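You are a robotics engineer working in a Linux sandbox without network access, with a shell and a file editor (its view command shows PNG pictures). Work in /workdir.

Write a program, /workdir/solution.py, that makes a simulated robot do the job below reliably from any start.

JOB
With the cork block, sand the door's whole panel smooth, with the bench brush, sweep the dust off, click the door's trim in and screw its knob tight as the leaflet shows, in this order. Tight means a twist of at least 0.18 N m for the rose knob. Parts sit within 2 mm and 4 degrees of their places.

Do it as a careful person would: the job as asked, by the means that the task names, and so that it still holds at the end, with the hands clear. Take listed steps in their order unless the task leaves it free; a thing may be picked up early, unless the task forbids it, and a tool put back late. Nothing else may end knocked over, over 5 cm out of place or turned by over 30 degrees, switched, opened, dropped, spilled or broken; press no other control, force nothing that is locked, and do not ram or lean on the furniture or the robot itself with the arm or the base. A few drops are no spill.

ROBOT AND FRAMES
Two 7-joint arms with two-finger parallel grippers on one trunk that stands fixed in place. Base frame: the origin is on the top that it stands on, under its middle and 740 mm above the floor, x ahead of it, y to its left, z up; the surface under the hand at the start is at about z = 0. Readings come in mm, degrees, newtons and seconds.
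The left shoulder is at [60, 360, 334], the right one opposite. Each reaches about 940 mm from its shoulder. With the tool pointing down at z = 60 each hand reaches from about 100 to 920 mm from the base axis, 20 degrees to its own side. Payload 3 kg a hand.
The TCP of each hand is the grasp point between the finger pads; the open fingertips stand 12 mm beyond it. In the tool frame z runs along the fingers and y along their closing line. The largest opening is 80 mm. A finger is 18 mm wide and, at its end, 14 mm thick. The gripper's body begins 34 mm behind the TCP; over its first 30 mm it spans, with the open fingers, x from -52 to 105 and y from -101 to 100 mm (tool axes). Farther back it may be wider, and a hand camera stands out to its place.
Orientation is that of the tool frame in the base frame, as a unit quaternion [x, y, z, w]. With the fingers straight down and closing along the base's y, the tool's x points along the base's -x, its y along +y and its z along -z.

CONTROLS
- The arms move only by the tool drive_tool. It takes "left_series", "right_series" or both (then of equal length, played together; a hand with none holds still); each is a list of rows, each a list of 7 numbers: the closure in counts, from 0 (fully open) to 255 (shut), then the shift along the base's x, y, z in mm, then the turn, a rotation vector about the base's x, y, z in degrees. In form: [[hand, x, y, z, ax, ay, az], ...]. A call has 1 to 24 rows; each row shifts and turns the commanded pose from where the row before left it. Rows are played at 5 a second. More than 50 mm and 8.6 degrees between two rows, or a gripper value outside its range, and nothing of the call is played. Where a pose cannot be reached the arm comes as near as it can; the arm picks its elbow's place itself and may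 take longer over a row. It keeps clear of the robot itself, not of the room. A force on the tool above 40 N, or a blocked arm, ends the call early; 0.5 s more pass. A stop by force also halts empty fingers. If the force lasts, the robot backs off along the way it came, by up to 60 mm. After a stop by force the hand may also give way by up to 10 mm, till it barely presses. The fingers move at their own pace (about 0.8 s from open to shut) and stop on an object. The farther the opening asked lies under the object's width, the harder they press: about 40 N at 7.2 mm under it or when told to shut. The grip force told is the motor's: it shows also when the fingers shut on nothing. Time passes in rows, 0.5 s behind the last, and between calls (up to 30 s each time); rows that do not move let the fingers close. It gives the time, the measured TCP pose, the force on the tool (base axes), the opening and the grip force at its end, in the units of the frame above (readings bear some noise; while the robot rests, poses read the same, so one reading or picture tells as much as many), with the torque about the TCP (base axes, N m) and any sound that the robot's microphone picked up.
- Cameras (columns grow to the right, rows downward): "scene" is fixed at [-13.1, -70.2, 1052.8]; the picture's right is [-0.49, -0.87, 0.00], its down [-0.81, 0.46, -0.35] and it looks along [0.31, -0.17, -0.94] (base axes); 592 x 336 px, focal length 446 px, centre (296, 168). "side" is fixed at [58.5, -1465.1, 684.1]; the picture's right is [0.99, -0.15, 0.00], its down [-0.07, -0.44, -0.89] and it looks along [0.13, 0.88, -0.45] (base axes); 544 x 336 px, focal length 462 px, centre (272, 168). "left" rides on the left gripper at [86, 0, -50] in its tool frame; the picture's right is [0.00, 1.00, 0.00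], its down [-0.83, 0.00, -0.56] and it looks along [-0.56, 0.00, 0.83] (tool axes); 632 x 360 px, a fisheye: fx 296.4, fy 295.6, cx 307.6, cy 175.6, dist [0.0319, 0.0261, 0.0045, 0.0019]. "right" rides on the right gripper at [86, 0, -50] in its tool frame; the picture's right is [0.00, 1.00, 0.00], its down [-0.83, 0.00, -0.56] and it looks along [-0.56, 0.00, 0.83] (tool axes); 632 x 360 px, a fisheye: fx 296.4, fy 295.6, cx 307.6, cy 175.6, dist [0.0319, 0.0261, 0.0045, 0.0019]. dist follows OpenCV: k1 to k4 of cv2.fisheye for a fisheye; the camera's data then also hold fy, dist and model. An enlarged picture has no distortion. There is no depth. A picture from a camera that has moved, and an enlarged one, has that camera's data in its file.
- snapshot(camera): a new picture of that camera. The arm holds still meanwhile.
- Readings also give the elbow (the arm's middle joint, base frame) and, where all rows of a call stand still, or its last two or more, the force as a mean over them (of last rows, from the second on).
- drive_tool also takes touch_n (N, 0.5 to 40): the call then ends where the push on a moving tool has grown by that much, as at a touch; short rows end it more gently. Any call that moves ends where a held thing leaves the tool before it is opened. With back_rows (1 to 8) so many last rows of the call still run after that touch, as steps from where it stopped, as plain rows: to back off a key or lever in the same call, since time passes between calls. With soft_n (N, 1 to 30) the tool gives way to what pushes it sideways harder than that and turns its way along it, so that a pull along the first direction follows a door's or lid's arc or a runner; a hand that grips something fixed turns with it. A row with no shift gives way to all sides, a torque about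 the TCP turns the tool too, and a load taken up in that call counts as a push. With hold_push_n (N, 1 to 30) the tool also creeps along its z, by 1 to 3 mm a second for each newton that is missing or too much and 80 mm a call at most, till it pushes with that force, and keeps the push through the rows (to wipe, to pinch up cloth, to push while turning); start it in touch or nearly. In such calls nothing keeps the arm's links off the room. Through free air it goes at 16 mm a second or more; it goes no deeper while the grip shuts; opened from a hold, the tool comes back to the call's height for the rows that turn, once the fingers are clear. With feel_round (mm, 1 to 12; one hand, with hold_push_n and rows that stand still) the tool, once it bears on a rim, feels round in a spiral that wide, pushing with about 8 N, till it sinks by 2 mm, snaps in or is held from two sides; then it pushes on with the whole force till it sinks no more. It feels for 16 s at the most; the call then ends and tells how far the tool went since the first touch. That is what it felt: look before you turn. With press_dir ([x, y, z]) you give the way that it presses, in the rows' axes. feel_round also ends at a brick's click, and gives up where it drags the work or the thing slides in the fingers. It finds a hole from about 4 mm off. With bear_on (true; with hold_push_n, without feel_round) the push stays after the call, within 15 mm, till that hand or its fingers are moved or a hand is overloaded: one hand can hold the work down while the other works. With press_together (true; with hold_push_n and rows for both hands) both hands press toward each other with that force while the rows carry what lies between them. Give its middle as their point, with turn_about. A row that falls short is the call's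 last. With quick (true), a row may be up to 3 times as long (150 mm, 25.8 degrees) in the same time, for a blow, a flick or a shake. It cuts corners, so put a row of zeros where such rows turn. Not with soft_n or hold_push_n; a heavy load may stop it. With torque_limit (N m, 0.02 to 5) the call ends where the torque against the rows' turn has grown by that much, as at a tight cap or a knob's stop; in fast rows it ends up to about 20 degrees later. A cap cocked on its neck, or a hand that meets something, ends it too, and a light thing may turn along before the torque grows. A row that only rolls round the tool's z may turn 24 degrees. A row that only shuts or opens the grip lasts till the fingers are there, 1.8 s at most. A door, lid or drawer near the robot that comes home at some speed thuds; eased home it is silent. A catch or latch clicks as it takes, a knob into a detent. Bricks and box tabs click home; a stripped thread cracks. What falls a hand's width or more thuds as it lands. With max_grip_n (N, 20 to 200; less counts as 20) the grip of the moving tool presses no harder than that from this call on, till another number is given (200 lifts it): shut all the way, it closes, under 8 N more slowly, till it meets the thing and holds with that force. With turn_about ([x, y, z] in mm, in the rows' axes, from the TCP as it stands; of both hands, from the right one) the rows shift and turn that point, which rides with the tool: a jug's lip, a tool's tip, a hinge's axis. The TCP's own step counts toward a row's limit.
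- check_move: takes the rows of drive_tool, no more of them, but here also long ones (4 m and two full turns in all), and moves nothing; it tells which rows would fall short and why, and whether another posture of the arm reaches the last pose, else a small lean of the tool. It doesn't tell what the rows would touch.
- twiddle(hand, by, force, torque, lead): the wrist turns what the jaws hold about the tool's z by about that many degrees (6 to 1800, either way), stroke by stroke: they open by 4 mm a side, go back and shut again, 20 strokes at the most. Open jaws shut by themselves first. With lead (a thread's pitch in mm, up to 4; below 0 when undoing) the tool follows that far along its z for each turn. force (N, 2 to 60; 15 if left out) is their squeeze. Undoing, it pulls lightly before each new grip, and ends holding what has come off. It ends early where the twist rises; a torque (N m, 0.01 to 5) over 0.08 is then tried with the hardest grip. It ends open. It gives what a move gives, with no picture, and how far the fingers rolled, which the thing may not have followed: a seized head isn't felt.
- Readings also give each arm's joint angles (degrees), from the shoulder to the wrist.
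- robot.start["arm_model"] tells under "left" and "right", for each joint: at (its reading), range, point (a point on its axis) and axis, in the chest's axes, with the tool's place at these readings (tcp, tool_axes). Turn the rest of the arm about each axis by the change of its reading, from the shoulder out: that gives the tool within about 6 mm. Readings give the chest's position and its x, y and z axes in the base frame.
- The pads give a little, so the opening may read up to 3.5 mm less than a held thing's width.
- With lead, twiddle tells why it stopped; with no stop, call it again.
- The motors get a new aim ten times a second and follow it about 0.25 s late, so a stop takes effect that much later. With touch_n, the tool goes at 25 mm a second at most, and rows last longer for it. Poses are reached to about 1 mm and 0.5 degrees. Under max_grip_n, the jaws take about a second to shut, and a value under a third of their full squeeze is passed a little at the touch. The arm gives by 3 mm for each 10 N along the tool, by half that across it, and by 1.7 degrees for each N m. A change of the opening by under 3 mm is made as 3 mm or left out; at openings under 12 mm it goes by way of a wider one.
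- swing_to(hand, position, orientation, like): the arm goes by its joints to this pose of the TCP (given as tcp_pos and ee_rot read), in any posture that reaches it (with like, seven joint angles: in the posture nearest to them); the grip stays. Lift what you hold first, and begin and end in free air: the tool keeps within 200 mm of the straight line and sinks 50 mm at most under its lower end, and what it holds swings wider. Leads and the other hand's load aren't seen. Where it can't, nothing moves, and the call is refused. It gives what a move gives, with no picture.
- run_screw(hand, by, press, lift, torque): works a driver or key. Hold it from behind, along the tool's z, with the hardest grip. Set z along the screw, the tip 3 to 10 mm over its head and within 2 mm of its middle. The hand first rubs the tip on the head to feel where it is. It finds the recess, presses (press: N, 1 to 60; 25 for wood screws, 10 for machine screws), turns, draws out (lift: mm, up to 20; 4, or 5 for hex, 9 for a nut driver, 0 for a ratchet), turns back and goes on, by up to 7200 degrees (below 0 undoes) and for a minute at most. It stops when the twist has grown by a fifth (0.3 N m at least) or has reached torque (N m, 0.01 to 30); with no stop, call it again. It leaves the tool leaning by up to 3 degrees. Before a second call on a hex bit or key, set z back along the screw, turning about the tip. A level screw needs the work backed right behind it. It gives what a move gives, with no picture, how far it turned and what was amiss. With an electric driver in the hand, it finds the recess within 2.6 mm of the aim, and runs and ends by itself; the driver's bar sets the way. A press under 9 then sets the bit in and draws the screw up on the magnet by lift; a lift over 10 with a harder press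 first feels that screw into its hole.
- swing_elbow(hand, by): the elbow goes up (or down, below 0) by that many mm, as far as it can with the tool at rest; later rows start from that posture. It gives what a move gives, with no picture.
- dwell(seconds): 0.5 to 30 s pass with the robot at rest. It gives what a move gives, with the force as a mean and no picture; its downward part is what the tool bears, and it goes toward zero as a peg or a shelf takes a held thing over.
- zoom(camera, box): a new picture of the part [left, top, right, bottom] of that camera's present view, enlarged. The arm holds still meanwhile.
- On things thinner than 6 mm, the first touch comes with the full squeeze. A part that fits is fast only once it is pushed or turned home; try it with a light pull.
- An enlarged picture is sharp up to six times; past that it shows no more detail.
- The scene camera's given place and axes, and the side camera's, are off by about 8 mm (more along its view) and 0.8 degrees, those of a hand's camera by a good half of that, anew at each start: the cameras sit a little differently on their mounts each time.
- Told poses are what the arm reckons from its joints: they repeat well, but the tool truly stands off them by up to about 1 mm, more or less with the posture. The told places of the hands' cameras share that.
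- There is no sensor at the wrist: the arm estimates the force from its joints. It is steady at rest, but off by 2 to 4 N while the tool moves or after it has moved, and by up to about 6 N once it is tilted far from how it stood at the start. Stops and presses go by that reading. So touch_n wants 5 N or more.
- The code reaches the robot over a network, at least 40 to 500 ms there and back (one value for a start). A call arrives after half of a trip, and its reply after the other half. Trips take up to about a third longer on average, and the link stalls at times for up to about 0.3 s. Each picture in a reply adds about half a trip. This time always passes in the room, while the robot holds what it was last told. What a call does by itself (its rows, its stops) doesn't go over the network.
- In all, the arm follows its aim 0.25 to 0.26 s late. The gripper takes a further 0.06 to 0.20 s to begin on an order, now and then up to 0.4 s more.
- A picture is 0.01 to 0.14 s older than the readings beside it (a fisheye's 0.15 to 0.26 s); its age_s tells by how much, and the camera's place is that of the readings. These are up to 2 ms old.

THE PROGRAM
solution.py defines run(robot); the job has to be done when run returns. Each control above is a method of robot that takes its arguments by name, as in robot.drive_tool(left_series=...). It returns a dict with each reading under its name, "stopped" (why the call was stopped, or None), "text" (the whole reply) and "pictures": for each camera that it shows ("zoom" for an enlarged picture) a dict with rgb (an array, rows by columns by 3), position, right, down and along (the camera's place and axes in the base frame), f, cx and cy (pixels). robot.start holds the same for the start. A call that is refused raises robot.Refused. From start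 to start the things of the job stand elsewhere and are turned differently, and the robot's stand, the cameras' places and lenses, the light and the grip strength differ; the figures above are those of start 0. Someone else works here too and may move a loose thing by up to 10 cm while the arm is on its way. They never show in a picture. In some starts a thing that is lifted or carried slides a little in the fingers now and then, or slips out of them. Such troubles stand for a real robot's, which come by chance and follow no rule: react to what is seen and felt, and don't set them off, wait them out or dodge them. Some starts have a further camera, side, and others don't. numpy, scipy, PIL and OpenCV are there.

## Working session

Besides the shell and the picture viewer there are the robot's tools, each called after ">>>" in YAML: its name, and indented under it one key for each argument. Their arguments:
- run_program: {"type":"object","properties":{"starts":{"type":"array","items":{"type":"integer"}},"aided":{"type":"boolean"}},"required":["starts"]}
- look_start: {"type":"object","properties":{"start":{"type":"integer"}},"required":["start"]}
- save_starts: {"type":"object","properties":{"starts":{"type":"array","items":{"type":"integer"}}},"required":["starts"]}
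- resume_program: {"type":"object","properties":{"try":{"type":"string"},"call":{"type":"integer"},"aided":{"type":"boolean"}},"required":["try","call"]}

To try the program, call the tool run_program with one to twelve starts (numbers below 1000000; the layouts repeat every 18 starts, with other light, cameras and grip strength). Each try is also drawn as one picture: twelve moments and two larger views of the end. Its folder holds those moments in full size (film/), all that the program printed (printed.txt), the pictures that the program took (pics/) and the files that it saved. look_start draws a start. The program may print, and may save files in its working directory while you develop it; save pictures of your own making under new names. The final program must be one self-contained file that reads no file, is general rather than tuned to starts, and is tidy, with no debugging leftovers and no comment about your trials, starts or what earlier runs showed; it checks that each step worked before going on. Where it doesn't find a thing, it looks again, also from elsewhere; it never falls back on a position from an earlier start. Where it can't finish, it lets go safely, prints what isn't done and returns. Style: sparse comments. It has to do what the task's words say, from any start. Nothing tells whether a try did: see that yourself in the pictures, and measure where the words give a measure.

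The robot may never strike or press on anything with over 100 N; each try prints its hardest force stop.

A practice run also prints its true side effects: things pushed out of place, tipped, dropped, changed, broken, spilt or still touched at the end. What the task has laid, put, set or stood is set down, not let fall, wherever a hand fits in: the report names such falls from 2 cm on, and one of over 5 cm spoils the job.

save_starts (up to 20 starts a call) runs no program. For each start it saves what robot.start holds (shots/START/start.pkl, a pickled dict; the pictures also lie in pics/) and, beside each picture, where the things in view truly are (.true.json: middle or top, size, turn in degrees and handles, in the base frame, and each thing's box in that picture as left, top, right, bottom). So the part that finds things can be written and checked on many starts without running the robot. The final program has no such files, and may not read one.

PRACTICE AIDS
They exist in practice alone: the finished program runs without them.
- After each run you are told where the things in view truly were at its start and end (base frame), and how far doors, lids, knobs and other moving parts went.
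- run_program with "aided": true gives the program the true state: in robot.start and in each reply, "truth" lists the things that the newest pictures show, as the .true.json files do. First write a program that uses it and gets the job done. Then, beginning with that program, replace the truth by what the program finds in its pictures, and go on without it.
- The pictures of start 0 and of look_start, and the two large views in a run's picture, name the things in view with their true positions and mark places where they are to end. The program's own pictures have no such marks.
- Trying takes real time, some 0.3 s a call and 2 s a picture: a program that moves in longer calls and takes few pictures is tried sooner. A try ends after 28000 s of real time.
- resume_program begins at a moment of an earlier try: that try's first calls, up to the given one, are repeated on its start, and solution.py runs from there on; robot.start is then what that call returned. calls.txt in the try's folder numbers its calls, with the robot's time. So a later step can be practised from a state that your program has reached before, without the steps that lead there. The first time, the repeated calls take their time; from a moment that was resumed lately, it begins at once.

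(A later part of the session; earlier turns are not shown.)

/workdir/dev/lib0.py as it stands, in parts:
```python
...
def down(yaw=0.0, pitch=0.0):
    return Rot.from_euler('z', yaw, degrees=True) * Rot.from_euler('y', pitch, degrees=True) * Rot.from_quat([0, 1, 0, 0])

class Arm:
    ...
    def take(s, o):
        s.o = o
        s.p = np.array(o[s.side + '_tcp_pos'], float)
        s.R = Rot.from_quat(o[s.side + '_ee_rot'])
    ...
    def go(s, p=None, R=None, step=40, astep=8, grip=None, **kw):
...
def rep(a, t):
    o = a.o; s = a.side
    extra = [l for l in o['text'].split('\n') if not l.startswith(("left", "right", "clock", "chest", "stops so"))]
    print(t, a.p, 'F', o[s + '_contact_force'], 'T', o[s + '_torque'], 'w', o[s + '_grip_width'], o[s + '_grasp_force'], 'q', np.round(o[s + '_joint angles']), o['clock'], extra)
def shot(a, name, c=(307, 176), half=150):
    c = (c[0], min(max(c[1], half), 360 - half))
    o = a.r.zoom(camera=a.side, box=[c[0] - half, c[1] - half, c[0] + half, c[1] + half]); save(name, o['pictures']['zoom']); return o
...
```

View /workdir/dev/m1.png

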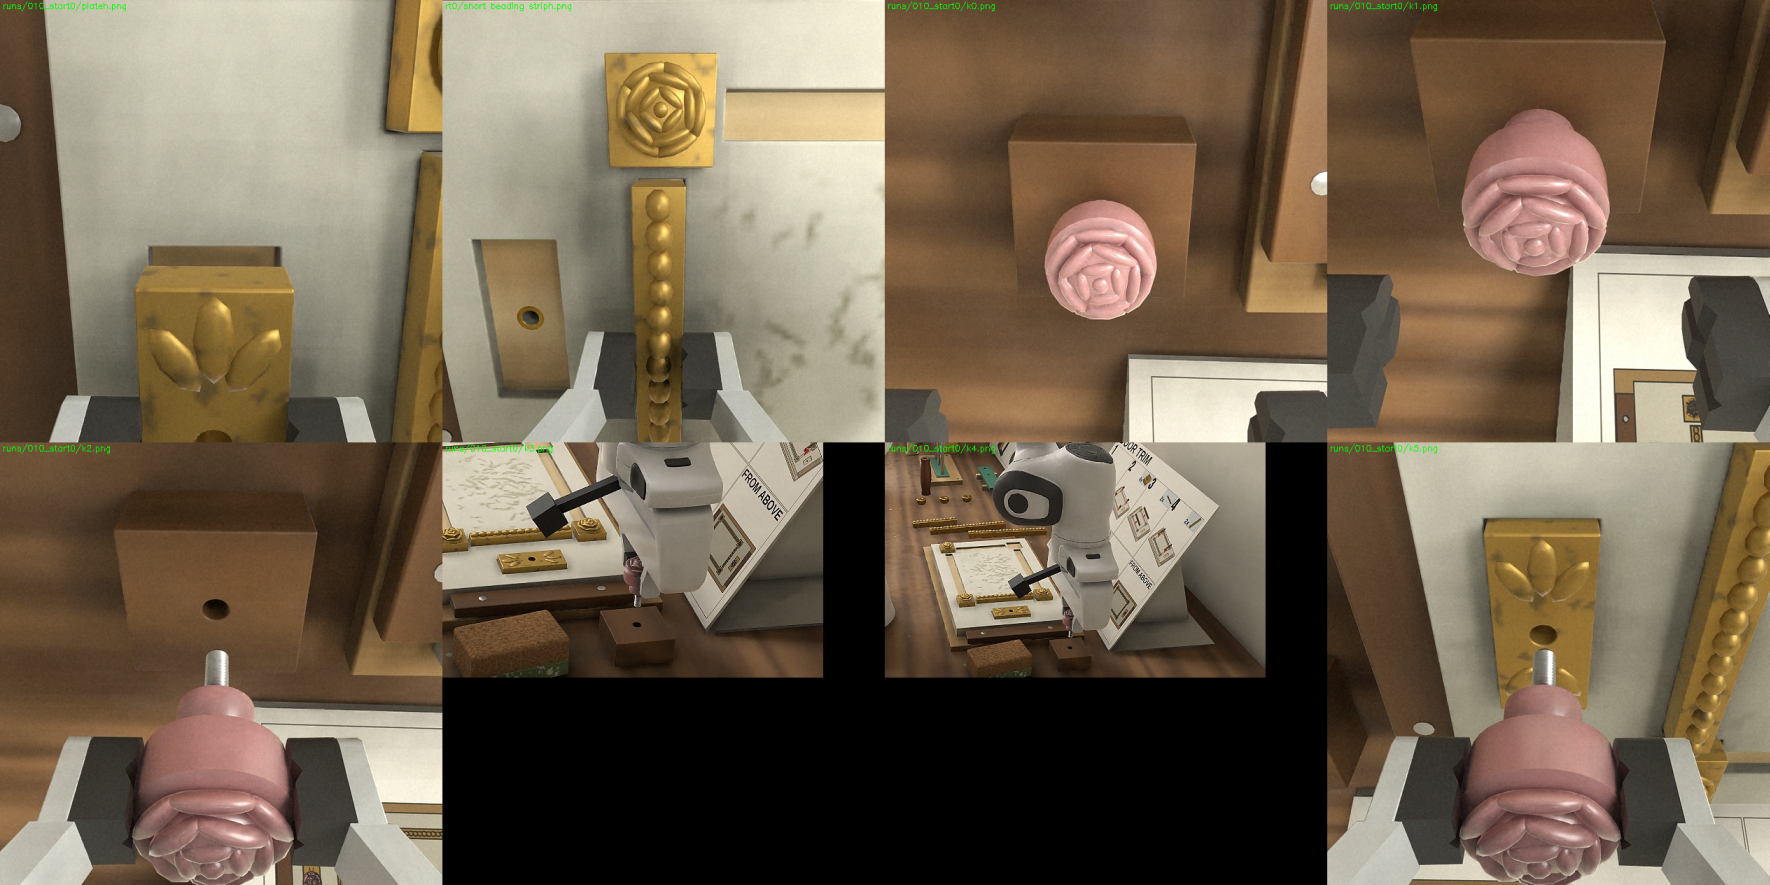

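```bash
cd /workdir; ls; ls dev runs; cat dev/lib0.py; cat dev/vis.py; cat dev/kin.py
```

```text
dev
pics
runs
shots
solution.py
start0
dev:
ba.npy
ba.py
kin.py
lib0.py
m1.png
m2.png
meas.py
mont.py
vis.py

runs:
002_start0
003_start0
004_start0
005_start0
006_start0
007_start0
008_start0
009_start0
010_start0
import numpy as np, cv2, pickle, json
from scipy.spatial.transform import Rotation as Rot

def down(yaw=0.0, pitch=0.0):
    return Rot.from_euler('z', yaw, degrees=True) * Rot.from_euler('y', pitch, degrees=True) * Rot.from_quat([0, 1, 0, 0])

class Arm:
    def __init__(s, robot, side):
        s.r, s.side = robot, side
        s.take(robot.start); s.grip = 0
    def take(s, o):
        s.o = o
        s.p = np.array(o[s.side + '_tcp_pos'], float)
        s.R = Rot.from_quat(o[s.side + '_ee_rot'])
    def rows(s, rows, **kw):
        o = s.r.drive_tool(**{s.side + '_series': [[float(v) for v in r] for r in rows]}, **kw)
        s.take(o)
        if o['stopped']: print('STOP', o['stopped'])
        return o
    def go(s, p=None, R=None, step=40, astep=8, grip=None, **kw):
        if grip is not None: s.grip = grip
        p = s.p if p is None else np.array(p, float); R = s.R if R is None else R
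        d = p - s.p; rv = (R * s.R.inv()).as_rotvec(degrees=True)
        n = max(1, int(np.ceil(max(np.linalg.norm(d) / step, np.linalg.norm(rv) / astep))))
        rows = [[s.grip, *(d / n), *(rv / n)]] * n
        for i in range(0, n, 24):
            o = s.rows(rows[i:i + 24], **kw)
            if o['stopped']: break
        return o
def save(name, pic):
    cv2.imwrite(name + '.png', pic['rgb'][..., ::-1])
    json.dump({k: (v.tolist() if hasattr(v, 'tolist') else v) for k, v in pic.items() if k != 'rgb'}, open(name + '.json', 'w'))
np.set_printoptions(precision=1, suppress=True, linewidth=170)
def thing(o, name):
    return [t for t in o['truth'] if t['name'] == name]
def fine(a, p, R=None, n=3):
    R = a.R if R is None else R
    for i in range(n):
        o = a.go(p, R)
        if np.linalg.norm(a.p - p) < 0.4: break
    return o
def rep(a, t):
    o = a.o; s = a.side
    extra = [l for l in o['text'].split('\n') if not l.startswith(("left", "right", "clock", "chest", "stops so"))]
    print(t, a.p, 'F', o[s + '_contact_force'], 'T', o[s + '_torque'], 'w', o[s + '_grip_width'], o[s + '_grasp_force'], 'q', np.round(o[s + '_joint angles']), o['clock'], extra)
def shot(a, name, c=(307, 176), half=150):
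    c = (c[0], min(max(c[1], half), 360 - half))
    o = a.r.zoom(camera=a.side, box=[c[0] - half, c[1] - half, c[0] + half, c[1] + half]); save(name, o['pictures']['zoom']); return o
def grip(a, g, n=1, **kw):
    a.grip = g
    return a.rows([[g, 0, 0, 0, 0, 0, 0]] * n, **kw)
import numpy as np, cv2, json
def load(n):
    p = json.load(open(n + '.json')); p = {k: (np.array(v) if isinstance(v, list) else v) for k, v in p.items()}
    p['rgb'] = cv2.imread(n + '.png')[..., ::-1].copy(); return p
def proj(p, X):
    d = np.asarray(X, float) - p['position']; x, y, z = d @ p['right'], d @ p['down'], d @ p['along']
    if 'dist' in p:
        r = np.hypot(x, y) + 1e-9; t = np.arctan2(r, z); k = p['dist']; td = t * (1 + k[0]*t**2 + k[1]*t**4 + k[2]*t**6 + k[3]*t**8)
        return np.stack([p['cx'] + p['f'] * td * x / r, p['cy'] + p['fy'] * td * y / r], -1)
    return np.stack([p['cx'] + p['f'] * x / z, p['cy'] + p['f'] * y / z], -1)
def ortho(p, x0, x1, y0, y1, z, res):
    X, Y = np.meshgrid(np.arange(x0, x1, res), np.arange(y0, y1, res), indexing='ij')
    uv = proj(p, np.stack([X, Y, np.full_like(X, z)], -1)).astype(np.float32)
    return cv2.remap(p['rgb'], uv[..., 0], uv[..., 1], cv2.INTER_LINEAR)
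import numpy as np, pickle
from scipy.spatial.transform import Rotation as Rot
def rodr(a, t):
    K = np.array([[0, -a[2], a[1]], [a[2], 0, -a[0]], [-a[1], a[0], 0]])
    return np.eye(3) + np.sin(t) * K + (1 - np.cos(t)) * K @ K
class Kin:
    def __init__(s, start, side):
        m = start['arm_model'][side]; c = np.array(start['chest position'])
        s.at = np.array(m['at']); s.range = np.array(m['range'])
        s.pt = np.array(m['point']) + c; s.ax = np.array(m['axis']); s.ax /= np.linalg.norm(s.ax, axis=1)[:, None]
        s.tcp = np.array(m['tcp']) + c; s.R = Rot.from_matrix(np.array(m['tool_axes']).T).as_matrix()
    def fk(s, q):
        R, t = np.eye(3), np.zeros(3); P, A = [], []
        for i in range(7):
            P.append(R @ s.pt[i] + t); A.append(R @ s.ax[i])
            M = rodr(s.ax[i], np.radians(q[i] - s.at[i]))
            t = t + R @ (s.pt[i] - M @ s.pt[i]); R = R @ M
        return R @ s.tcp + t, R @ s.R, np.array(P), np.array(A)
    def ik(s, p, R, q7, seed):
        q = np.array(seed, float); q[6] = q7
        for _ in range(60):
            x, M, P, A = s.fk(q)
            e = np.r_[(p - x) / 300, Rot.from_matrix(R @ M.T).as_rotvec()]
            if np.abs(e).max() < 1e-4: return q
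            J = np.r_[np.cross(A, x - P).T / 300, A.T][:, :6]
            d = np.linalg.solve(J.T @ J + 1e-4 * np.eye(6), J.T @ e)
            q[:6] += np.degrees(d * min(1, 0.3 / np.abs(d).max()))
        return None

def unit(v): return v / np.linalg.norm(v, axis=-1, keepdims=True)
def allik(k, p, R, q7):
    """analytic, nominal Franka"""
    S = k.pt[0]
    z = R[:, 2]
    t = np.radians(q7)
    u = -np.cos(t) * R[:, 0] + np.sin(t) * R[:, 1]
    W = p - 207.3 * z - 88 * u
    d = np.linalg.norm(W - S); a, b = np.hypot(316, 82.5), np.hypot(384, 82.5)
    c = (a * a + b * b - d * d) / (2 * a * b)
    if abs(c) > 1: return []
    q4 = np.pi - np.arccos(c) + np.arctan2(82.5, 316) + np.arctan2(82.5, 384)
    L = 384 + 316 * np.cos(q4) + 82.5 * np.sin(q4)
    v = W - S; A, B = v @ u, v @ z; h = np.hypot(A, B)
    if abs(L) > h: return []
    out = []
    for sg in (1, -1):
        th = np.arctan2(B, A) + sg * np.arccos(L / h)
        a5 = np.cos(th) * u + np.sin(th) * z
        n = unit(v - L * a5)
        E = W - 384 * a5 - 82.5 * n
        a4 = np.cross(n, a5)
        a3 = rodr(a4, -q4) @ a5
        a6 = np.cross(u, z)
        for s2 in (1, -1):
            q2 = s2 * np.arccos(a3[2]); q1 = np.arctan2(s2 * a3[1], s2 * a3[0])
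            a2 = np.array([-np.sin(q1), np.cos(q1), 0])
            q3 = np.arctan2(np.cross(a2, a4) @ a3, a2 @ a4)
            q5 = np.arctan2(np.cross(a4, a6) @ a5, a4 @ a6)
            q6 = np.arctan2(np.cross(a5, z) @ a6, a5 @ z)
            out.append((np.degrees([q1, q2, q3, q4, q5, q6, t]), E))
    return out
```

```bash
cd /workdir; cat dev/ba.py; cat dev/meas.py; cat dev/mont.py; tail -n +60 solution.py; tail -20 runs/010_start0/calls.txt; cat runs/010_start0/printed.txt | tail -50
```

```text
import sys; sys.path.insert(0,'dev')
from vis import *
from scipy.spatial.transform import Rotation as Rot
from scipy.optimize import least_squares
from scipy.ndimage import map_coordinates, gaussian_filter1d
np.set_printoptions(precision=2,suppress=True,linewidth=150)
pics=[load(f'runs/003_start0/door{i}') for i in range(9)]+[load(f'runs/003_start0/pocket{i}') for i in range(2)]
def fix(p,c):
    M=np.stack([p['right'],p['down'],p['along']],1); q=dict(p)
    q['position']=p['position']+M@c[:3]; M=M@Rot.from_rotvec(c[3:6],degrees=True).as_matrix()
    q['right'],q['down'],q['along']=M.T; q['f']=p['f']*(1+c[6]/100); return q
def rects(g):
    a,b,s,ll,w,sl,c,pl,pw,dx,dy0,dy1=g
    R=[(sx*a,sy*b,s,s) for sx in (-1,1) for sy in (-1,1)]+[(sx*a,0,w,ll) for sx in (-1,1)]+[(0,sy*b,sl,w) for sy in (-1,1)]+[(0,-c,pl,pw),(0,(dy0+dy1)/2,dx,dy1-dy0)]
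    return R
def pts(g,d):
    P=[];N=[]
    for k,(x,y,lx,ly) in enumerate(rects(g)):
        for ax in (0,1):
            for sg in (-1,1):
                L=(ly,lx)[ax]; n=[6,6,6,6,(14,3)[ax],(14,3)[ax],(3,10)[ax],(3,10)[ax],6,12][k]
                for t in np.linspace(-.4,.4,n):
                    p=np.array([x,y,0.]); p[ax]+=sg*(lx,ly)[ax]/2; p[1-ax]+=t*L
                    nn=np.zeros(3); nn[ax]=sg*(1 if k<9 else -1); P.append(p);N.append(nn)
    R=Rot.from_euler('zyx',d[3:6],degrees=True)
    return R.apply(P)+d[:3],R.apply(N)
x=np.r_[2,-3.7,9.6,0,-.2,-.25,0,335.8,-283,30.5,0,0,0, 74,112,31.3,185.3,15.3,109.3,163,67.3,29.3,210,-199,137, np.zeros(3*len(pics))]
def cam(x,i):
    q=fix(pics[i],x[:7]); q['position']=q['position']+x[25+3*i:28+3*i]; return q
for rad in (6,4,2,1.5,1,1):
    obs=[]
    P,N=pts(x[13:25],x[7:13])
    for i,p in enumerate(pics):
        q=cam(x,i); uv=proj(q,P); T=np.cross(N,[0,0,1.]); t=proj(q,P+T)-uv; t/=np.linalg.norm(t,axis=1)[:,None]
        n=np.stack([-t[:,1],t[:,0]],1); dn=proj(q,P+N)-uv; sc=(dn*n).sum(1); n*=np.sign(sc)[:,None]; sc=abs(sc)
        s=np.linspace(-1,1,61)[None]*np.maximum(rad*sc,3)[:,None]
        prof=0
        for o in (-2,-1,0,1,2):
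            xy=uv[:,None]+s[...,None]*n[:,None]+o*t[:,None]
            prof=prof+map_coordinates(p['rgb'][...,2].astype(float),[xy[...,1],xy[...,0]],order=1)/5
        gr=gaussian_filter1d(prof,2,axis=1,order=1); j=gr.argmax(1); k=np.arange(len(j))
        ok=(uv>12).all(1)&(uv<620).all(1)&(j>2)&(j<58)&((uv[:,1]<490)|(abs(uv[:,0]-316)<180))
        jj=np.clip(j,1,59); a,b,c=gr[k,jj-1],gr[k,jj],gr[k,jj+1]; dj=0.5*(a-c)/(a-2*b+c-1e-9)
        obs.append((ok,uv+n*(s[k,jj]+dj*(s[:,1]-s[:,0]))[:,None],n,sc))
    def res(x):
        P,N=pts(x[13:25],x[7:13]); r=[]
        for i,(ok,m,n,sc) in enumerate(obs): r.append((((proj(cam(x,i),P)-m)*n).sum(1)/np.maximum(sc/1.5,1))[ok])
        return np.concatenate(r+[x[25:]*0.6,x[:3]*0.02,x[6:7]*.2])
    o=least_squares(res,x,loss='soft_l1',f_scale=max(0.3,rad/6),max_nfev=12); x=o.x
    print(rad,np.median(abs(o.fun)).round(3),x[:7],x[7:13],x[13:25])
print(x[25:].reshape(-1,3).T)
np.save('dev/ba.npy',x)
from mont import mont
ims=[]
for i in (0,5,9,10):
    im=pics[i]['rgb'][...,::-1].copy(); P,N=pts(x[13:25],x[7:13])
    for u in proj(cam(x,i),P): cv2.circle(im,(int(u[0]*16),int(u[1]*16)),20,(0,0,255),-1,cv2.LINE_AA,4)
    ims.append(im)
mont(ims,'dev/m1.png',4,0.7)
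import sys; sys.path.insert(0,'dev')
from vis import *
from mont import mont
from scipy.spatial.transform import Rotation as Rot
from scipy.optimize import least_squares
np.set_printoptions(precision=2,suppress=True,linewidth=150)
x=np.load('dev/ba.npy')
def fix(p,c):
    M=np.stack([p['right'],p['down'],p['along']],1); q=dict(p)
    q['position']=p['position']+M@c[:3]; M=M@Rot.from_rotvec(c[3:6],degrees=True).as_matrix()
    q['right'],q['down'],q['along']=M.T; q['f']=p['f']*(1+c[6]/100); return q
def solve(name,L,W,pix,g):
    # pix: list of (u,v in 0.75-scaled tile, sx, sy, top)
    p=fix(load('runs/003_start0/'+name),x[:7])
    def r(v):
        R=Rot.from_euler('z',v[3],degrees=True)
        return np.concatenate([proj(p,R.apply([sx*L/2,sy*W/2,t*v[4]])+v[:3])-np.array([u,w])/0.75 for u,w,sx,sy,t in pix])
    o=least_squares(r,g); print(name,o.x,abs(o.fun).max())
solve('rose1',30,30,[(1577-1422,114,-1,-1,0),(1802-1422,158,-1,1,0),(1573-1422,183,-1,-1,1),(1806-1422,228,-1,1,1),(1525-1422,325,1,-1,1),(1734-1422,361,1,1,1)],[358,31,0,5,15])
solve('short1',108,14,[(751-474,532-474,-1,-1,0),(812-474,546-474,-1,1,0),(751-474,567-474,-1,-1,1),(816-474,582-474,-1,1,1),(640-474,831-474,1,-1,1),(682-474,838-474,1,1,1)],[261,24,0,4,12])
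solve('plate1',66,28,[(1624-1422,613-474,-1,-1,0),(1742-1422,630-474,-1,1,0),(1622-1422,643-474,-1,-1,1),(1744-1422,661-474,-1,1,1),(1588-1422,803-474,1,-1,1),(1680-1422,814-474,1,1,1)],[346,-671,0,8,10])
solve('pocket1',31.2,31.2,[(637-474,117,-1,-1,0),(853-474,154,-1,1,0),(601-474,297,1,-1,0),(802-474,330,1,1,0),(604-474,282,1,-1,1),(799-474,313,1,1,1)],[261,-172,30,0,-4])
import sys, numpy as np, cv2
def mont(files, out, cols=3, scale=1.0, label=True):
    ims=[cv2.imread(f) if isinstance(f,str) else f for f in files]
    h=max(i.shape[0] for i in ims); w=max(i.shape[1] for i in ims)
    rows=(len(ims)+cols-1)//cols
    M=np.zeros((rows*h,cols*w,3),np.uint8)
    for k,i in enumerate(ims):
        r,c=divmod(k,cols); i=i.copy()
        if label and isinstance(files[k],str): cv2.putText(i,files[k][-28:],(3,12),0,0.4,(0,255,0),1)
        M[r*h:r*h+i.shape[0],c*w:c*w+i.shape[1]]=i
    if scale!=1: M=cv2.resize(M,None,fx=scale,fy=scale,interpolation=cv2.INTER_AREA if scale<1 else cv2.INTER_CUBIC)
    cv2.imwrite(out,M)
if __name__=='__main__':
    mont(sys.argv[4:],sys.argv[1],int(sys.argv[2]),float(sys.argv[3]))
    a.go([pos[0], pos[1], 75])
    R = down(tyaw, tilt); t = np.array([tgt[0] + .6, tgt[1] + .6, 30 + dz])
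    a.go([t[0], t[1], 75], R); a.go(t + [0, 0, 10], R); shot(a, nm + 'h', (307, 180), 180 if 'strip' in nm else 130); o = a.go(t + [0, 0, 6], R); print(tr(o, nm), a.p - t)
    o = a.go(t + [0, 0, 1.5], R); print(tr(o, nm), a.p - t)
    o = a.go(t + [0, 0, -5], R, step=1.5, touch_n=6); rep(a, 'in'); print(tr(o, nm), a.p - t)
    if a.p[2] - t[2] > -1.5:
        o = a.rows([[255, *Z]] * 3, hold_push_n=9, press_dir=[0, 0, -1], feel_round=2.5); rep(a, 'feel'); print(tr(o, nm), a.p - t)
    grip(a, g0); o = a.go(t + [0, 0, 25]); print('released', tr(o, nm))
    grip(a, 255); a.go(t + [0, 0, h - 3.7 + 1], step=10)
    for f in (12, 20, 28):
        o = a.rows([[255, *Z]] * 8, hold_push_n=f, press_dir=[0, 0, -1]); rep(a, 'push'); print(tr(o, nm))
    a.go(t + [0, 0, 50])
def run(robot):
    a = Arm(robot, 'right'); l = Arm(robot, 'left')
    put(a, (233, 80), 26, (335, -396), 0, 20, 175, 'short beading strip', 16)
    a.go([350, -500, 130], down(0, 20))
    put(a, (346, -671), 8, (335, -447), 0, 20, 120, 'plate', 11)
    R = down(); a.go([400, -561, 120], down(0, 10), grip=90); shot(a, 'k0', (307, 200), 110)
    a.go([409.5, -560.5, 80], R); shot(a, 'k1', (307, 250), 110)
    a.go([409.5, -560.5, 54], R); a.go([409.5, -560.5, 48], R); rep(a, 'kdown')
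    grip(a, 255); rep(a, 'kgrip'); o = a.go([409.5, -560.5, 86], step=15); rep(a, 'klift'); print(tr(o, 'rose knob'))
    shot(a, 'k2', (307, 230), 130)
    o = robot.zoom(camera='side', box=[310, 160, 400, 250]); save('k3', o['pictures']['zoom'])
    o = robot.zoom(camera='side', box=[280, 90, 440, 250]); save('k4', o['pictures']['zoom'])
    t = np.array([335.6, -446.5, 35 + 40.])
    a.go(t + [0, 0, 11], R); o = a.go(t + [0, 0, 8], R); rep(a, 'over'); print(tr(o, 'rose knob')); shot(a, 'k5', (307, 230), 130)
    o = a.go(t + [0, 0, 2], R); rep(a, 'over'); print(tr(o, 'rose knob'))
    o = a.go(t + [0, 0, -16], R, step=2, touch_n=6); rep(a, 'in'); print(tr(o, 'rose knob'))
140 168.4 s drive_tool
141 170.6 s drive_tool
142 172.8 s drive_tool
143 173.8 s drive_tool
144 175.2 s drive_tool
145 175.3 s zoom
146 176.3 s drive_tool
147 176.4 s zoom
148 177.3 s drive_tool
149 178.1 s drive_tool
150 179.8 s drive_tool
151 180.9 s drive_tool
152 181.0 s zoom
153 181.2 s zoom
154 181.3 s zoom
155 185.3 s drive_tool
156 186.1 s drive_tool
157 186.2 s zoom
158 187.0 s drive_tool
159 189.2 s drive_tool
down [233.5  79.5  16.4] F [3.0, -0.7, 1.7] T [0.19, 0.17, -0.19] w 25.0 0.0 q [ 31.  35.  32. 129. -11.  37.  44.] 122.3 []
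grip [233.6  79.4  16.5] F [2.1, -1.5, 2.1] T [0.31, 0.07, -0.16] w 13.0 39.9 q [ 31.  35.  32. 129. -11.  37.  44.] 123.3 []
[([261.0, 24.0, 8.0], -86.0, 0), ([335.0, -396.0, 42.0], -90.0, 0)] [ 0.4 -0.1  6.9]
[([261.0, 24.0, 8.0], -86.0, 0), ([335.0, -396.0, 37.0], -90.0, 0)] [ 0.3 -0.2  1.1]
STOP stopped in row 4 (right hand): the force on the tool changed by as much as was asked; the commanded pose now lies on the row's line, as far along as the tool got
in [ 335.7 -395.5   45.4] F [2.7, -2.1, 2.9] T [0.36, 0.03, -0.24] w 13.0 40.0 q [-19.   8.  11. 163.  -9.  29.   0.] 133.0 ["stopped in row 4 (right hand): the force on the tool changed by as much as was asked; the commanded pose now lies on the row's line, as far along as the tool got"]
[([261.0, 24.0, 8.0], -86.0, 0), ([335.0, -396.0, 34.0], -90.0, 0)] [ 0.1 -0.1 -1.1]
STOP stopped in row 3 (right hand): it sank and bears again, or is held from two sides; the commanded pose is now the measured one
feel [ 335.8 -396.3   45.5] F [2.2, -2.2, 6.1] T [0.33, 0.01, -0.24] w 13.0 39.8 q [-19.   8.  11. 163.  -8.  29.  -1.] 137.8 ['the right tool went since the first touch: [-0.1, -0.6, 0.1]', 'stopped in row 3 (right hand): it sank and bears again, or is held from two sides; the commanded pose is now the measured one']
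[([261.0, 24.0, 8.0], -86.0, 0), ([335.0, -396.0, 34.0], -90.0, 0)] [ 0.2 -0.9 -1. ]
released [([261.0, 24.0, 8.0], -86.0, 0), ([335.0, -396.0, 34.0], -90.0, 0)]
push [ 336.6 -395.7   56.7] F [0.1, -1.8, 9.9] T [0.1, -0.24, -0.07] w 0.0 31.1 q [-19.   5.  11. 164.  -6.  31.  -2.] 143.9 []
[([261.0, 24.0, 8.0], -86.0, 0), ([335.0, -396.0, 34.0], -90.0, 1)]
push [ 336.  -395.7   55.5] F [-5.0, -1.1, 21.0] T [0.25, -0.16, -0.15] w 0.0 30.7 q [-19.   5.  11. 164.  -6.  31.  -2.] 146.1 ['heard: snap']
[([261.0, 24.0, 8.0], -86.0, 0), ([335.0, -396.0, 33.0], -90.0, 0)]
push [ 336.  -395.7   55.4] F [-6.9, -0.9, 28.1] T [0.26, -0.17, -0.15] w 0.0 31.4 q [-19.   5.  11. 164.  -6.  31.  -2.] 148.3 []
[([261.0, 24.0, 8.0], -86.0, 0), ([335.0, -396.0, 33.0], -90.0, 0)]
down [ 346.8 -669.6   17.1] F [1.1, -3.8, 1.9] T [0.39, -0.05, -0.32] w 42.5 0.0 q [-36.  25.  -8. 140. -24.  30. -28.] 154.2 []
grip [ 346.8 -669.6   17.2] F [1.1, -3.8, 2.0] T [0.4, -0.04, -0.33] w 26.9 40.0 q [-36.  25.  -8. 140. -24.  30. -28.] 155.3 []
[([335.0, -447.0, 41.0], -90.0, 0)] [-0.3 -0.2  5.9]
[([335.0, -447.0, 37.0], -90.0, 0)] [ 0.  -0.3  1.8]
STOP stopped in row 5 (right hand): the force on the tool passed its limit at 40 N (the readings are from after the stop); the commanded pose is now the measured one
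in [ 335.6 -446.5   44.7] F [1.0, -3.6, 2.5] T [0.28, -0.19, -0.18] w 26.9 39.6 q [-21.   9.   4. 162. -12.  30.  -5.] 162.2 ['stopped in row 5 (right hand): the force on the tool passed its limit at 40 N (the readings are from after the stop); the commanded pose is now the measured one']
[([335.0, -447.0, 33.0], -90.0, 0)] [ 0.  -0.1 -2.5]
released [([335.0, -447.0, 31.0], -90.0, 0)]
push [ 336.3 -447.1   50.5] F [0.4, -3.3, 9.6] T [0.44, -0.03, -0.11] w 0.0 27.5 q [-21.   8.   4. 162. -12.  31.  -5.] 168.4 []
[([335.0, -447.0, 30.0], -90.0, 0)]
push [ 336.3 -447.1   50.4] F [-2.8, -2.3, 19.8] T [0.43, -0.02, -0.12] w 0.0 27.8 q [-21.   8.   4. 162. -12.  31.  -5.] 170.6 []
[([335.0, -447.0, 30.0], -90.0, 0)]
push [ 336.3 -447.1   50.4] F [-3.1, -3.8, 26.1] T [0.45, -0.04, -0.1] w 0.0 27.9 q [-21.   8.   4. 162. -12.  30.  -5.] 172.8 []
[([335.0, -447.0, 30.0], -90.0, 0)]
kdown [ 410.2 -560.5   49.5] F [0.7, -2.9, 3.4] T [0.34, -0.15, -0.22] w 51.6 0.2 q [-29.  15.  -0. 154.   2.  11. -31.] 178.1 []
kgrip [ 410.  -561.1   48.7] F [0.0, -3.6, 2.3] T [0.27, -0.21, -0.06] w 29.8 39.9 q [-28.  15.  -1. 154.   1.  11. -30.] 179.8 []
klift [ 408.6 -560.    86.1] F [1.4, -2.3, -3.2] T [0.25, 0.12, -0.14] w 29.8 39.2 q [-28.   8.  -2. 156.   0.  17. -30.] 180.9 []
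[([408.0, -560.0, 71.0], -90.0, 0)]
over [ 336.4 -446.4   83. ] F [1.4, -2.4, 1.6] T [0.32, -0.07, -0.2] w 29.8 40.9 q [ 92.  42. -86. 168.  81.  42. -70.] 186.1 []
[([336.0, -446.0, 67.0], -90.0, 0)]
over [ 335.5 -446.8   77.2] F [0.5, -0.6, 2.2] T [0.13, -0.13, -0.14] w 29.8 40.1 q [ 90.  41. -83. 167.  82.  41. -70.] 187.0 []
[([335.0, -447.0, 61.0], -90.0, 0)]
STOP stopped in row 8 (right hand): the force on the tool passed its limit at 40 N (the readings are from after the stop); the commanded pose is now the measured one
in [ 335.4 -446.9   64.9] F [0.3, -3.5, 2.1] T [0.22, -0.34, 0.01] w 29.8 39.7 q [ 86.  41. -78. 166.  85.  40. -72.] 189.2 ['stopped in row 8 (right hand): the force on the tool passed its limit at 40 N (the readings are from after the stop); the commanded pose is now the measured one']
[([335.0, -447.0, 49.0], -90.0, 0)]
```

```bash
cd /workdir; cat dev/lib0.py > solution.py; cat >> solution.py <<'EOF'
def tr(o, nm): return [(t['centre'], t['yaw'], t['tilt']) for t in o.get('truth', []) if nm in t['name']]
def run(robot):
    a = Arm(robot, 'right'); a.grip = 255
    for i in range(4):
        o = robot.twiddle(hand='right', by=1800, force=15, torque=0.25, lead=1.0); a.take(o); rep(a, 'tw'); print(o['text']); print([k for k in o])
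        o2 = shot(a, 't%d' % i, (307, 230), 130); print(tr(o2, 'knob'))
        if 'twist' in o['text'] and i > 1: break
    a.grip = 0
    a.go(a.p + [0, 0, 60], down(0, 15))
    shot(a, 'tend', (307, 230), 130)
EOF
```

```text
(no output)
```

>>> resume_program:
  try: "010_start0"
  call: 159
  aided: true

```text
start 0: the program ran to its end; ended at 282 s after 10 calls; force stops 1, the hardest at 40 N; side effects: none; picture: runs/011_start0/film.png
truly, at the start (base frame, mm): cork block middle [285.0, -575.0, 20.0], turned 10.0 degrees; rough door paint middle [335.0, -284.0, 31.0], turned -90.0 degrees; bench brush middle [218.0, -677.0, 25.0], turned -18.0 degrees; door dust middle [335.0, -284.0, 31.0], turned -90.0 degrees; leaf backplate middle [346.0, -671.0, 6.0], turned -82.0 degrees; corner rose middle [345.0, 103.0, 10.0], turned -61.0 degrees; corner rose middle [358.0, 31.0, 10.0], turned -85.0 degrees; corner rose middle [562.0, 47.0, 10.0], turned -117.0 degrees; corner rose middle [448.0, 72.0, 10.0], turned -59.0 degrees; long beading strip middle [421.0, -60.0, 8.0], turned -3.0 degrees; long beading strip middle [334.0, -18.0, 8.0], turned 4.0 degrees; short beading strip middle [261.0, 24.0, 8.0], turned -86.0 degrees; short beading strip middle [233.0, 80.0, 8.0], turned -64.0 degrees; rose knob middle [409.0, -561.0, 33.0], turned -90.0 degrees; door leaflet middle [585.0, -343.0, 133.0], turned -92.0 degrees; knob holder middle [409.0, -561.0, 13.0], turned -90.0 degrees
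truly, at the end (base frame, mm): cork block middle [285.0, -575.0, 20.0], turned 10.0 degrees; rough door paint middle [335.0, -284.0, 31.0], turned -90.0 degrees; bench brush middle [218.0, -677.0, 25.0], turned -18.0 degrees; door dust middle [335.0, -284.0, 31.0], turned -90.0 degrees; leaf backplate middle [335.0, -446.0, 31.0], turned -90.0 degrees; corner rose middle [409.0, -396.0, 35.0], turned -90.0 degrees; corner rose middle [261.0, -396.0, 36.0], turned -90.0 degrees; corner rose middle [562.0, 47.0, 10.0], turned -117.0 degrees; corner rose middle [261.0, -172.0, 35.0], turned -90.0 degrees; long beading strip middle [421.0, -60.0, 8.0], turned -3.0 degrees; long beading strip middle [334.0, -18.0, 8.0], turned 4.0 degrees; short beading strip middle [261.0, 24.0, 8.0], turned -86.0 degrees; short beading strip middle [335.0, -396.0, 33.0], turned -90.0 degrees; rose knob middle [335.0, -447.0, 46.0], turned -124.0 degrees; knob holder middle [409.0, -561.0, 13.0], turned -90.0 degrees; door leaflet middle [585.0, -343.0, 133.0], turned -92.0 degrees
_grasp_force: 30.3
right_joint angles: [102.5, 9.2, -106.0, 172.8, 44.8, 12.4, -56.6]
right_elbow: [131.1, -316.1, 650.2]
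chest position: [-0.0, 0.1, 333.9]
chest axes: [[1.0, 0.0, 0.0], [0.0, 1.0, 0.0], [0.0, 0.0, 1.0]]
stops so far: 1, the hardest at 40 N
fingers rolled: 0.0
strokes: 0
stopped: the jaws are shut, and hold nothing
['stopped', 'text', 'clock', 'left_tcp_pos', 'left_ee_rot', 'left_contact_force', 'left_mean force', 'left_torque', 'left_grip_width', 'left_grasp_force', 'left_joint angles', 'left_elbow', 'right_tcp_pos', 'right_ee_rot', 'right_contact_force', 'right_mean force', 'right_torque', 'right_grip_width', 'right_grasp_force', 'right_joint angles', 'right_elbow', 'chest position', 'chest axes', 'stops so far', 'fingers rolled', 'strokes', 'truth', 'pictures']
[([335.0, -447.0, 46.0], -124.0, 0), ([409.0, -561.0, 13.0], -90.0, 0)]
tw [ 336.4 -446.6   83.5] F [1.5, -2.6, 1.8] T [0.36, -0.01, 0.0] w 0.0 31.0 q [ 102.    9. -106.  173.   45.   12.  -57.] 280.1 ['fingers rolled: 0.0', 'strokes: 0', 'stopped: the jaws are shut, and hold nothing']
clock: 280.1
left_tcp_pos: [419.9, 379.2, 380.0]
left_ee_rot: [-0.002, 1.0, -0.001, 0.0]
left_contact_force: [-0.4, 0.5, 2.2]
left_mean force: [-0.51, 0.43, 2.11]
left_torque: [-0.04, -0.04, 0.08]
left_grip_width: 79.9
left_grasp_force: 0.0
left_joint angles: [13.6, -36.8, -14.2, 145.2, -8.8, 71.0, 5.2]
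left_elbow: [-57.0, 409.0, 634.9]
right_tcp_pos: [336.4, -446.6, 83.5]
right_ee_rot: [-0.077, 0.997, -0.002, 0.007]
right_contact_force: [1.5, -2.6, 1.8]
right_mean force: [1.57, -2.53, 1.82]
right_torque: [0.36, -0.01, 0.0]
right_grip_width: 0.0
right_grasp_force: 31.0
right_joint angles: [102.5, 9.2, -106.0, 172.8, 44.8, 12.4, -56.6]
right_elbow: [131.1, -316.1, 650.2]
chest position: [-0.0, 0.1, 333.9]
chest axes: [[1.0, 0.0, 0.0], [0.0, 1.0, 0.0], [0.0, 0.0, 1.0]]
stops so far: 1, the hardest at 40 N
fingers rolled: 0.0
strokes: 0
stopped: the jaws are shut, and hold nothing
['stopped', 'text', 'clock', 'left_tcp_pos', 'left_ee_rot', 'left_contact_force', 'left_mean force', 'left_torque', 'left_grip_width', 'left_grasp_force', 'left_joint angles', 'left_elbow', 'right_tcp_pos', 'right_ee_rot', 'right_contact_force', 'right_mean force', 'right_torque', 'right_grip_width', 'right_grasp_force', 'right_joint angles', 'right_elbow', 'chest position', 'chest axes', 'stops so far', 'fingers rolled', 'strokes', 'truth', 'pictures']
[([335.0, -447.0, 46.0], -124.0, 0), ([409.0, -561.0, 13.0], -90.0, 0)]
```

```bash
cd /workdir; grep -v "^left\|^chest" runs/011_start0/printed.txt | head -60; cat runs/011_start0/calls.txt | tail -14; ls runs/011_start0; python3 dev/mont.py dev/m1.png 3 0.6 runs/011_start0/t0.png runs/011_start0/t1.png runs/011_start0/tend.png
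```

```text
tw [ 334.2 -446.3   73.2] F [1.3, -2.8, 0.2] T [0.23, 0.02, -0.17] w 45.6 0.0 q [ 86.  28. -82. 168.  78.  28. 101.] 251.0 ['fingers rolled: 1070.0', 'strokes: 7']
clock: 251.0
right_tcp_pos: [334.2, -446.3, 73.2]
right_ee_rot: [0.997, 0.079, 0.007, 0.0]
right_contact_force: [1.3, -2.8, 0.2]
right_mean force: [1.54, -3.0, -0.5]
right_torque: [0.23, 0.02, -0.17]
right_grip_width: 45.6
right_grasp_force: 0.0
right_joint angles: [86.5, 28.2, -81.6, 168.0, 77.7, 28.5, 101.2]
right_elbow: [151.0, -204.9, 607.1]
stops so far: 1, the hardest at 40 N
fingers rolled: 1070.0
strokes: 7
['stopped', 'text', 'clock', 'left_tcp_pos', 'left_ee_rot', 'left_contact_force', 'left_mean force', 'left_torque', 'left_grip_width', 'left_grasp_force', 'left_joint angles', 'left_elbow', 'right_tcp_pos', 'right_ee_rot', 'right_contact_force', 'right_mean force', 'right_torque', 'right_grip_width', 'right_grasp_force', 'right_joint angles', 'right_elbow', 'chest position', 'chest axes', 'stops so far', 'fingers rolled', 'strokes', 'truth', 'pictures']
[([335.0, -447.0, 46.0], -65.0, 0), ([409.0, -561.0, 13.0], -90.0, 0)]
tw [ 336.3 -446.6   83.5] F [1.6, -2.5, 1.8] T [0.35, 0.0, -0.01] w 0.0 31.1 q [ 102.    9. -106.  173.   45.   12.  -57.] 275.6 ['fingers rolled: 41.0', 'strokes: 1', 'stopped: the grip shut on nothing']
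clock: 275.6
right_tcp_pos: [336.3, -446.6, 83.5]
right_ee_rot: [-0.077, 0.997, -0.002, 0.007]
right_contact_force: [1.6, -2.5, 1.8]
right_mean force: [2.62, -1.61, 1.4]
right_torque: [0.35, 0.0, -0.01]
right_grip_width: 0.0
right_grasp_force: 31.1
right_joint angles: [102.4, 9.2, -106.0, 172.8, 44.8, 12.4, -56.6]
right_elbow: [131.1, -316.1, 650.2]
stops so far: 1, the hardest at 40 N
fingers rolled: 41.0
strokes: 1
stopped: the grip shut on nothing
['stopped', 'text', 'clock', 'left_tcp_pos', 'left_ee_rot', 'left_contact_force', 'left_mean force', 'left_torque', 'left_grip_width', 'left_grasp_force', 'left_joint angles', 'left_elbow', 'right_tcp_pos', 'right_ee_rot', 'right_contact_force', 'right_mean force', 'right_torque', 'right_grip_width', 'right_grasp_force', 'right_joint angles', 'right_elbow', 'chest position', 'chest axes', 'stops so far', 'fingers rolled', 'strokes', 'truth', 'pictures']
[([335.0, -447.0, 46.0], -124.0, 0), ([409.0, -561.0, 13.0], -90.0, 0)]
tw [ 336.4 -446.6   83.5] F [1.7, -2.5, 1.8] T [0.37, 0.01, -0.01] w 0.0 30.3 q [ 102.    9. -106.  173.   45.   12.  -57.] 277.8 ['fingers rolled: 0.0', 'strokes: 0', 'stopped: the jaws are shut, and hold nothing']
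clock: 277.8
right_tcp_pos: [336.4, -446.6, 83.5]
right_ee_rot: [-0.077, 0.997, -0.002, 0.007]
right_contact_force: [1.7, -2.5, 1.8]
right_mean force: [1.58, -2.46, 1.75]
right_torque: [0.37, 0.01, -0.01]
right_grip_width: 0.0
right_grasp_force: 30.3
right_joint angles: [102.5, 9.2, -106.0, 172.8, 44.8, 12.4, -56.6]
right_elbow: [131.1, -316.1, 650.2]
stops so far: 1, the hardest at 40 N
fingers rolled: 0.0
strokes: 0
stopped: the jaws are shut, and hold nothing
['stopped', 'text', 'clock', 'left_tcp_pos', 'left_ee_rot', 'left_contact_force', 'left_mean force', 'left_torque', 'left_grip_width', 'left_grasp_force', 'left_joint angles', 'left_elbow', 'right_tcp_pos', 'right_ee_rot', 'right_contact_force', 'right_mean force', 'right_torque', 'right_grip_width', 'right_grasp_force', 'right_joint angles', 'right_elbow', 'chest position', 'chest axes', 'stops so far', 'fingers rolled', 'strokes', 'truth', 'pictures']
[([335.0, -447.0, 46.0], -124.0, 0), ([409.0, -561.0, 13.0], -90.0, 0)]
tw [ 336.4 -446.6   83.5] F [1.5, -2.6, 1.8] T [0.36, -0.01, 0.0] w 0.0 31.0 q [ 102.    9. -106.  173.   45.   12.  -57.] 280.1 ['fingers rolled: 0.0', 'strokes: 0', 'stopped: the jaws are shut, and hold nothing']
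clock: 280.1
right_tcp_pos: [336.4, -446.6, 83.5]
right_ee_rot: [-0.077, 0.997, -0.002, 0.007]
right_contact_force: [1.5, -2.6, 1.8]
right_mean force: [1.57, -2.53, 1.82]
right_torque: [0.36, -0.01, 0.0]
right_grip_width: 0.0
right_grasp_force: 31.0
right_joint angles: [102.5, 9.2, -106.0, 172.8, 44.8, 12.4, -56.6]
156 182.3 s drive_tool
157 182.4 s zoom
158 183.2 s drive_tool
159 185.4 s drive_tool
160 251.0 s twiddle
161 251.1 s zoom
162 275.6 s twiddle
163 275.7 s zoom
164 277.8 s twiddle
165 277.9 s zoom
166 280.1 s twiddle
167 280.2 s zoom
168 281.4 s drive_tool
169 281.6 s zoom
calls.txt
film
film.png
pics
printed.txt
solution.py
t0.json
t0.png
t1.json
t1.png
t2.json
t2.png
t3.json
t3.png
tend.json
tend.png
```

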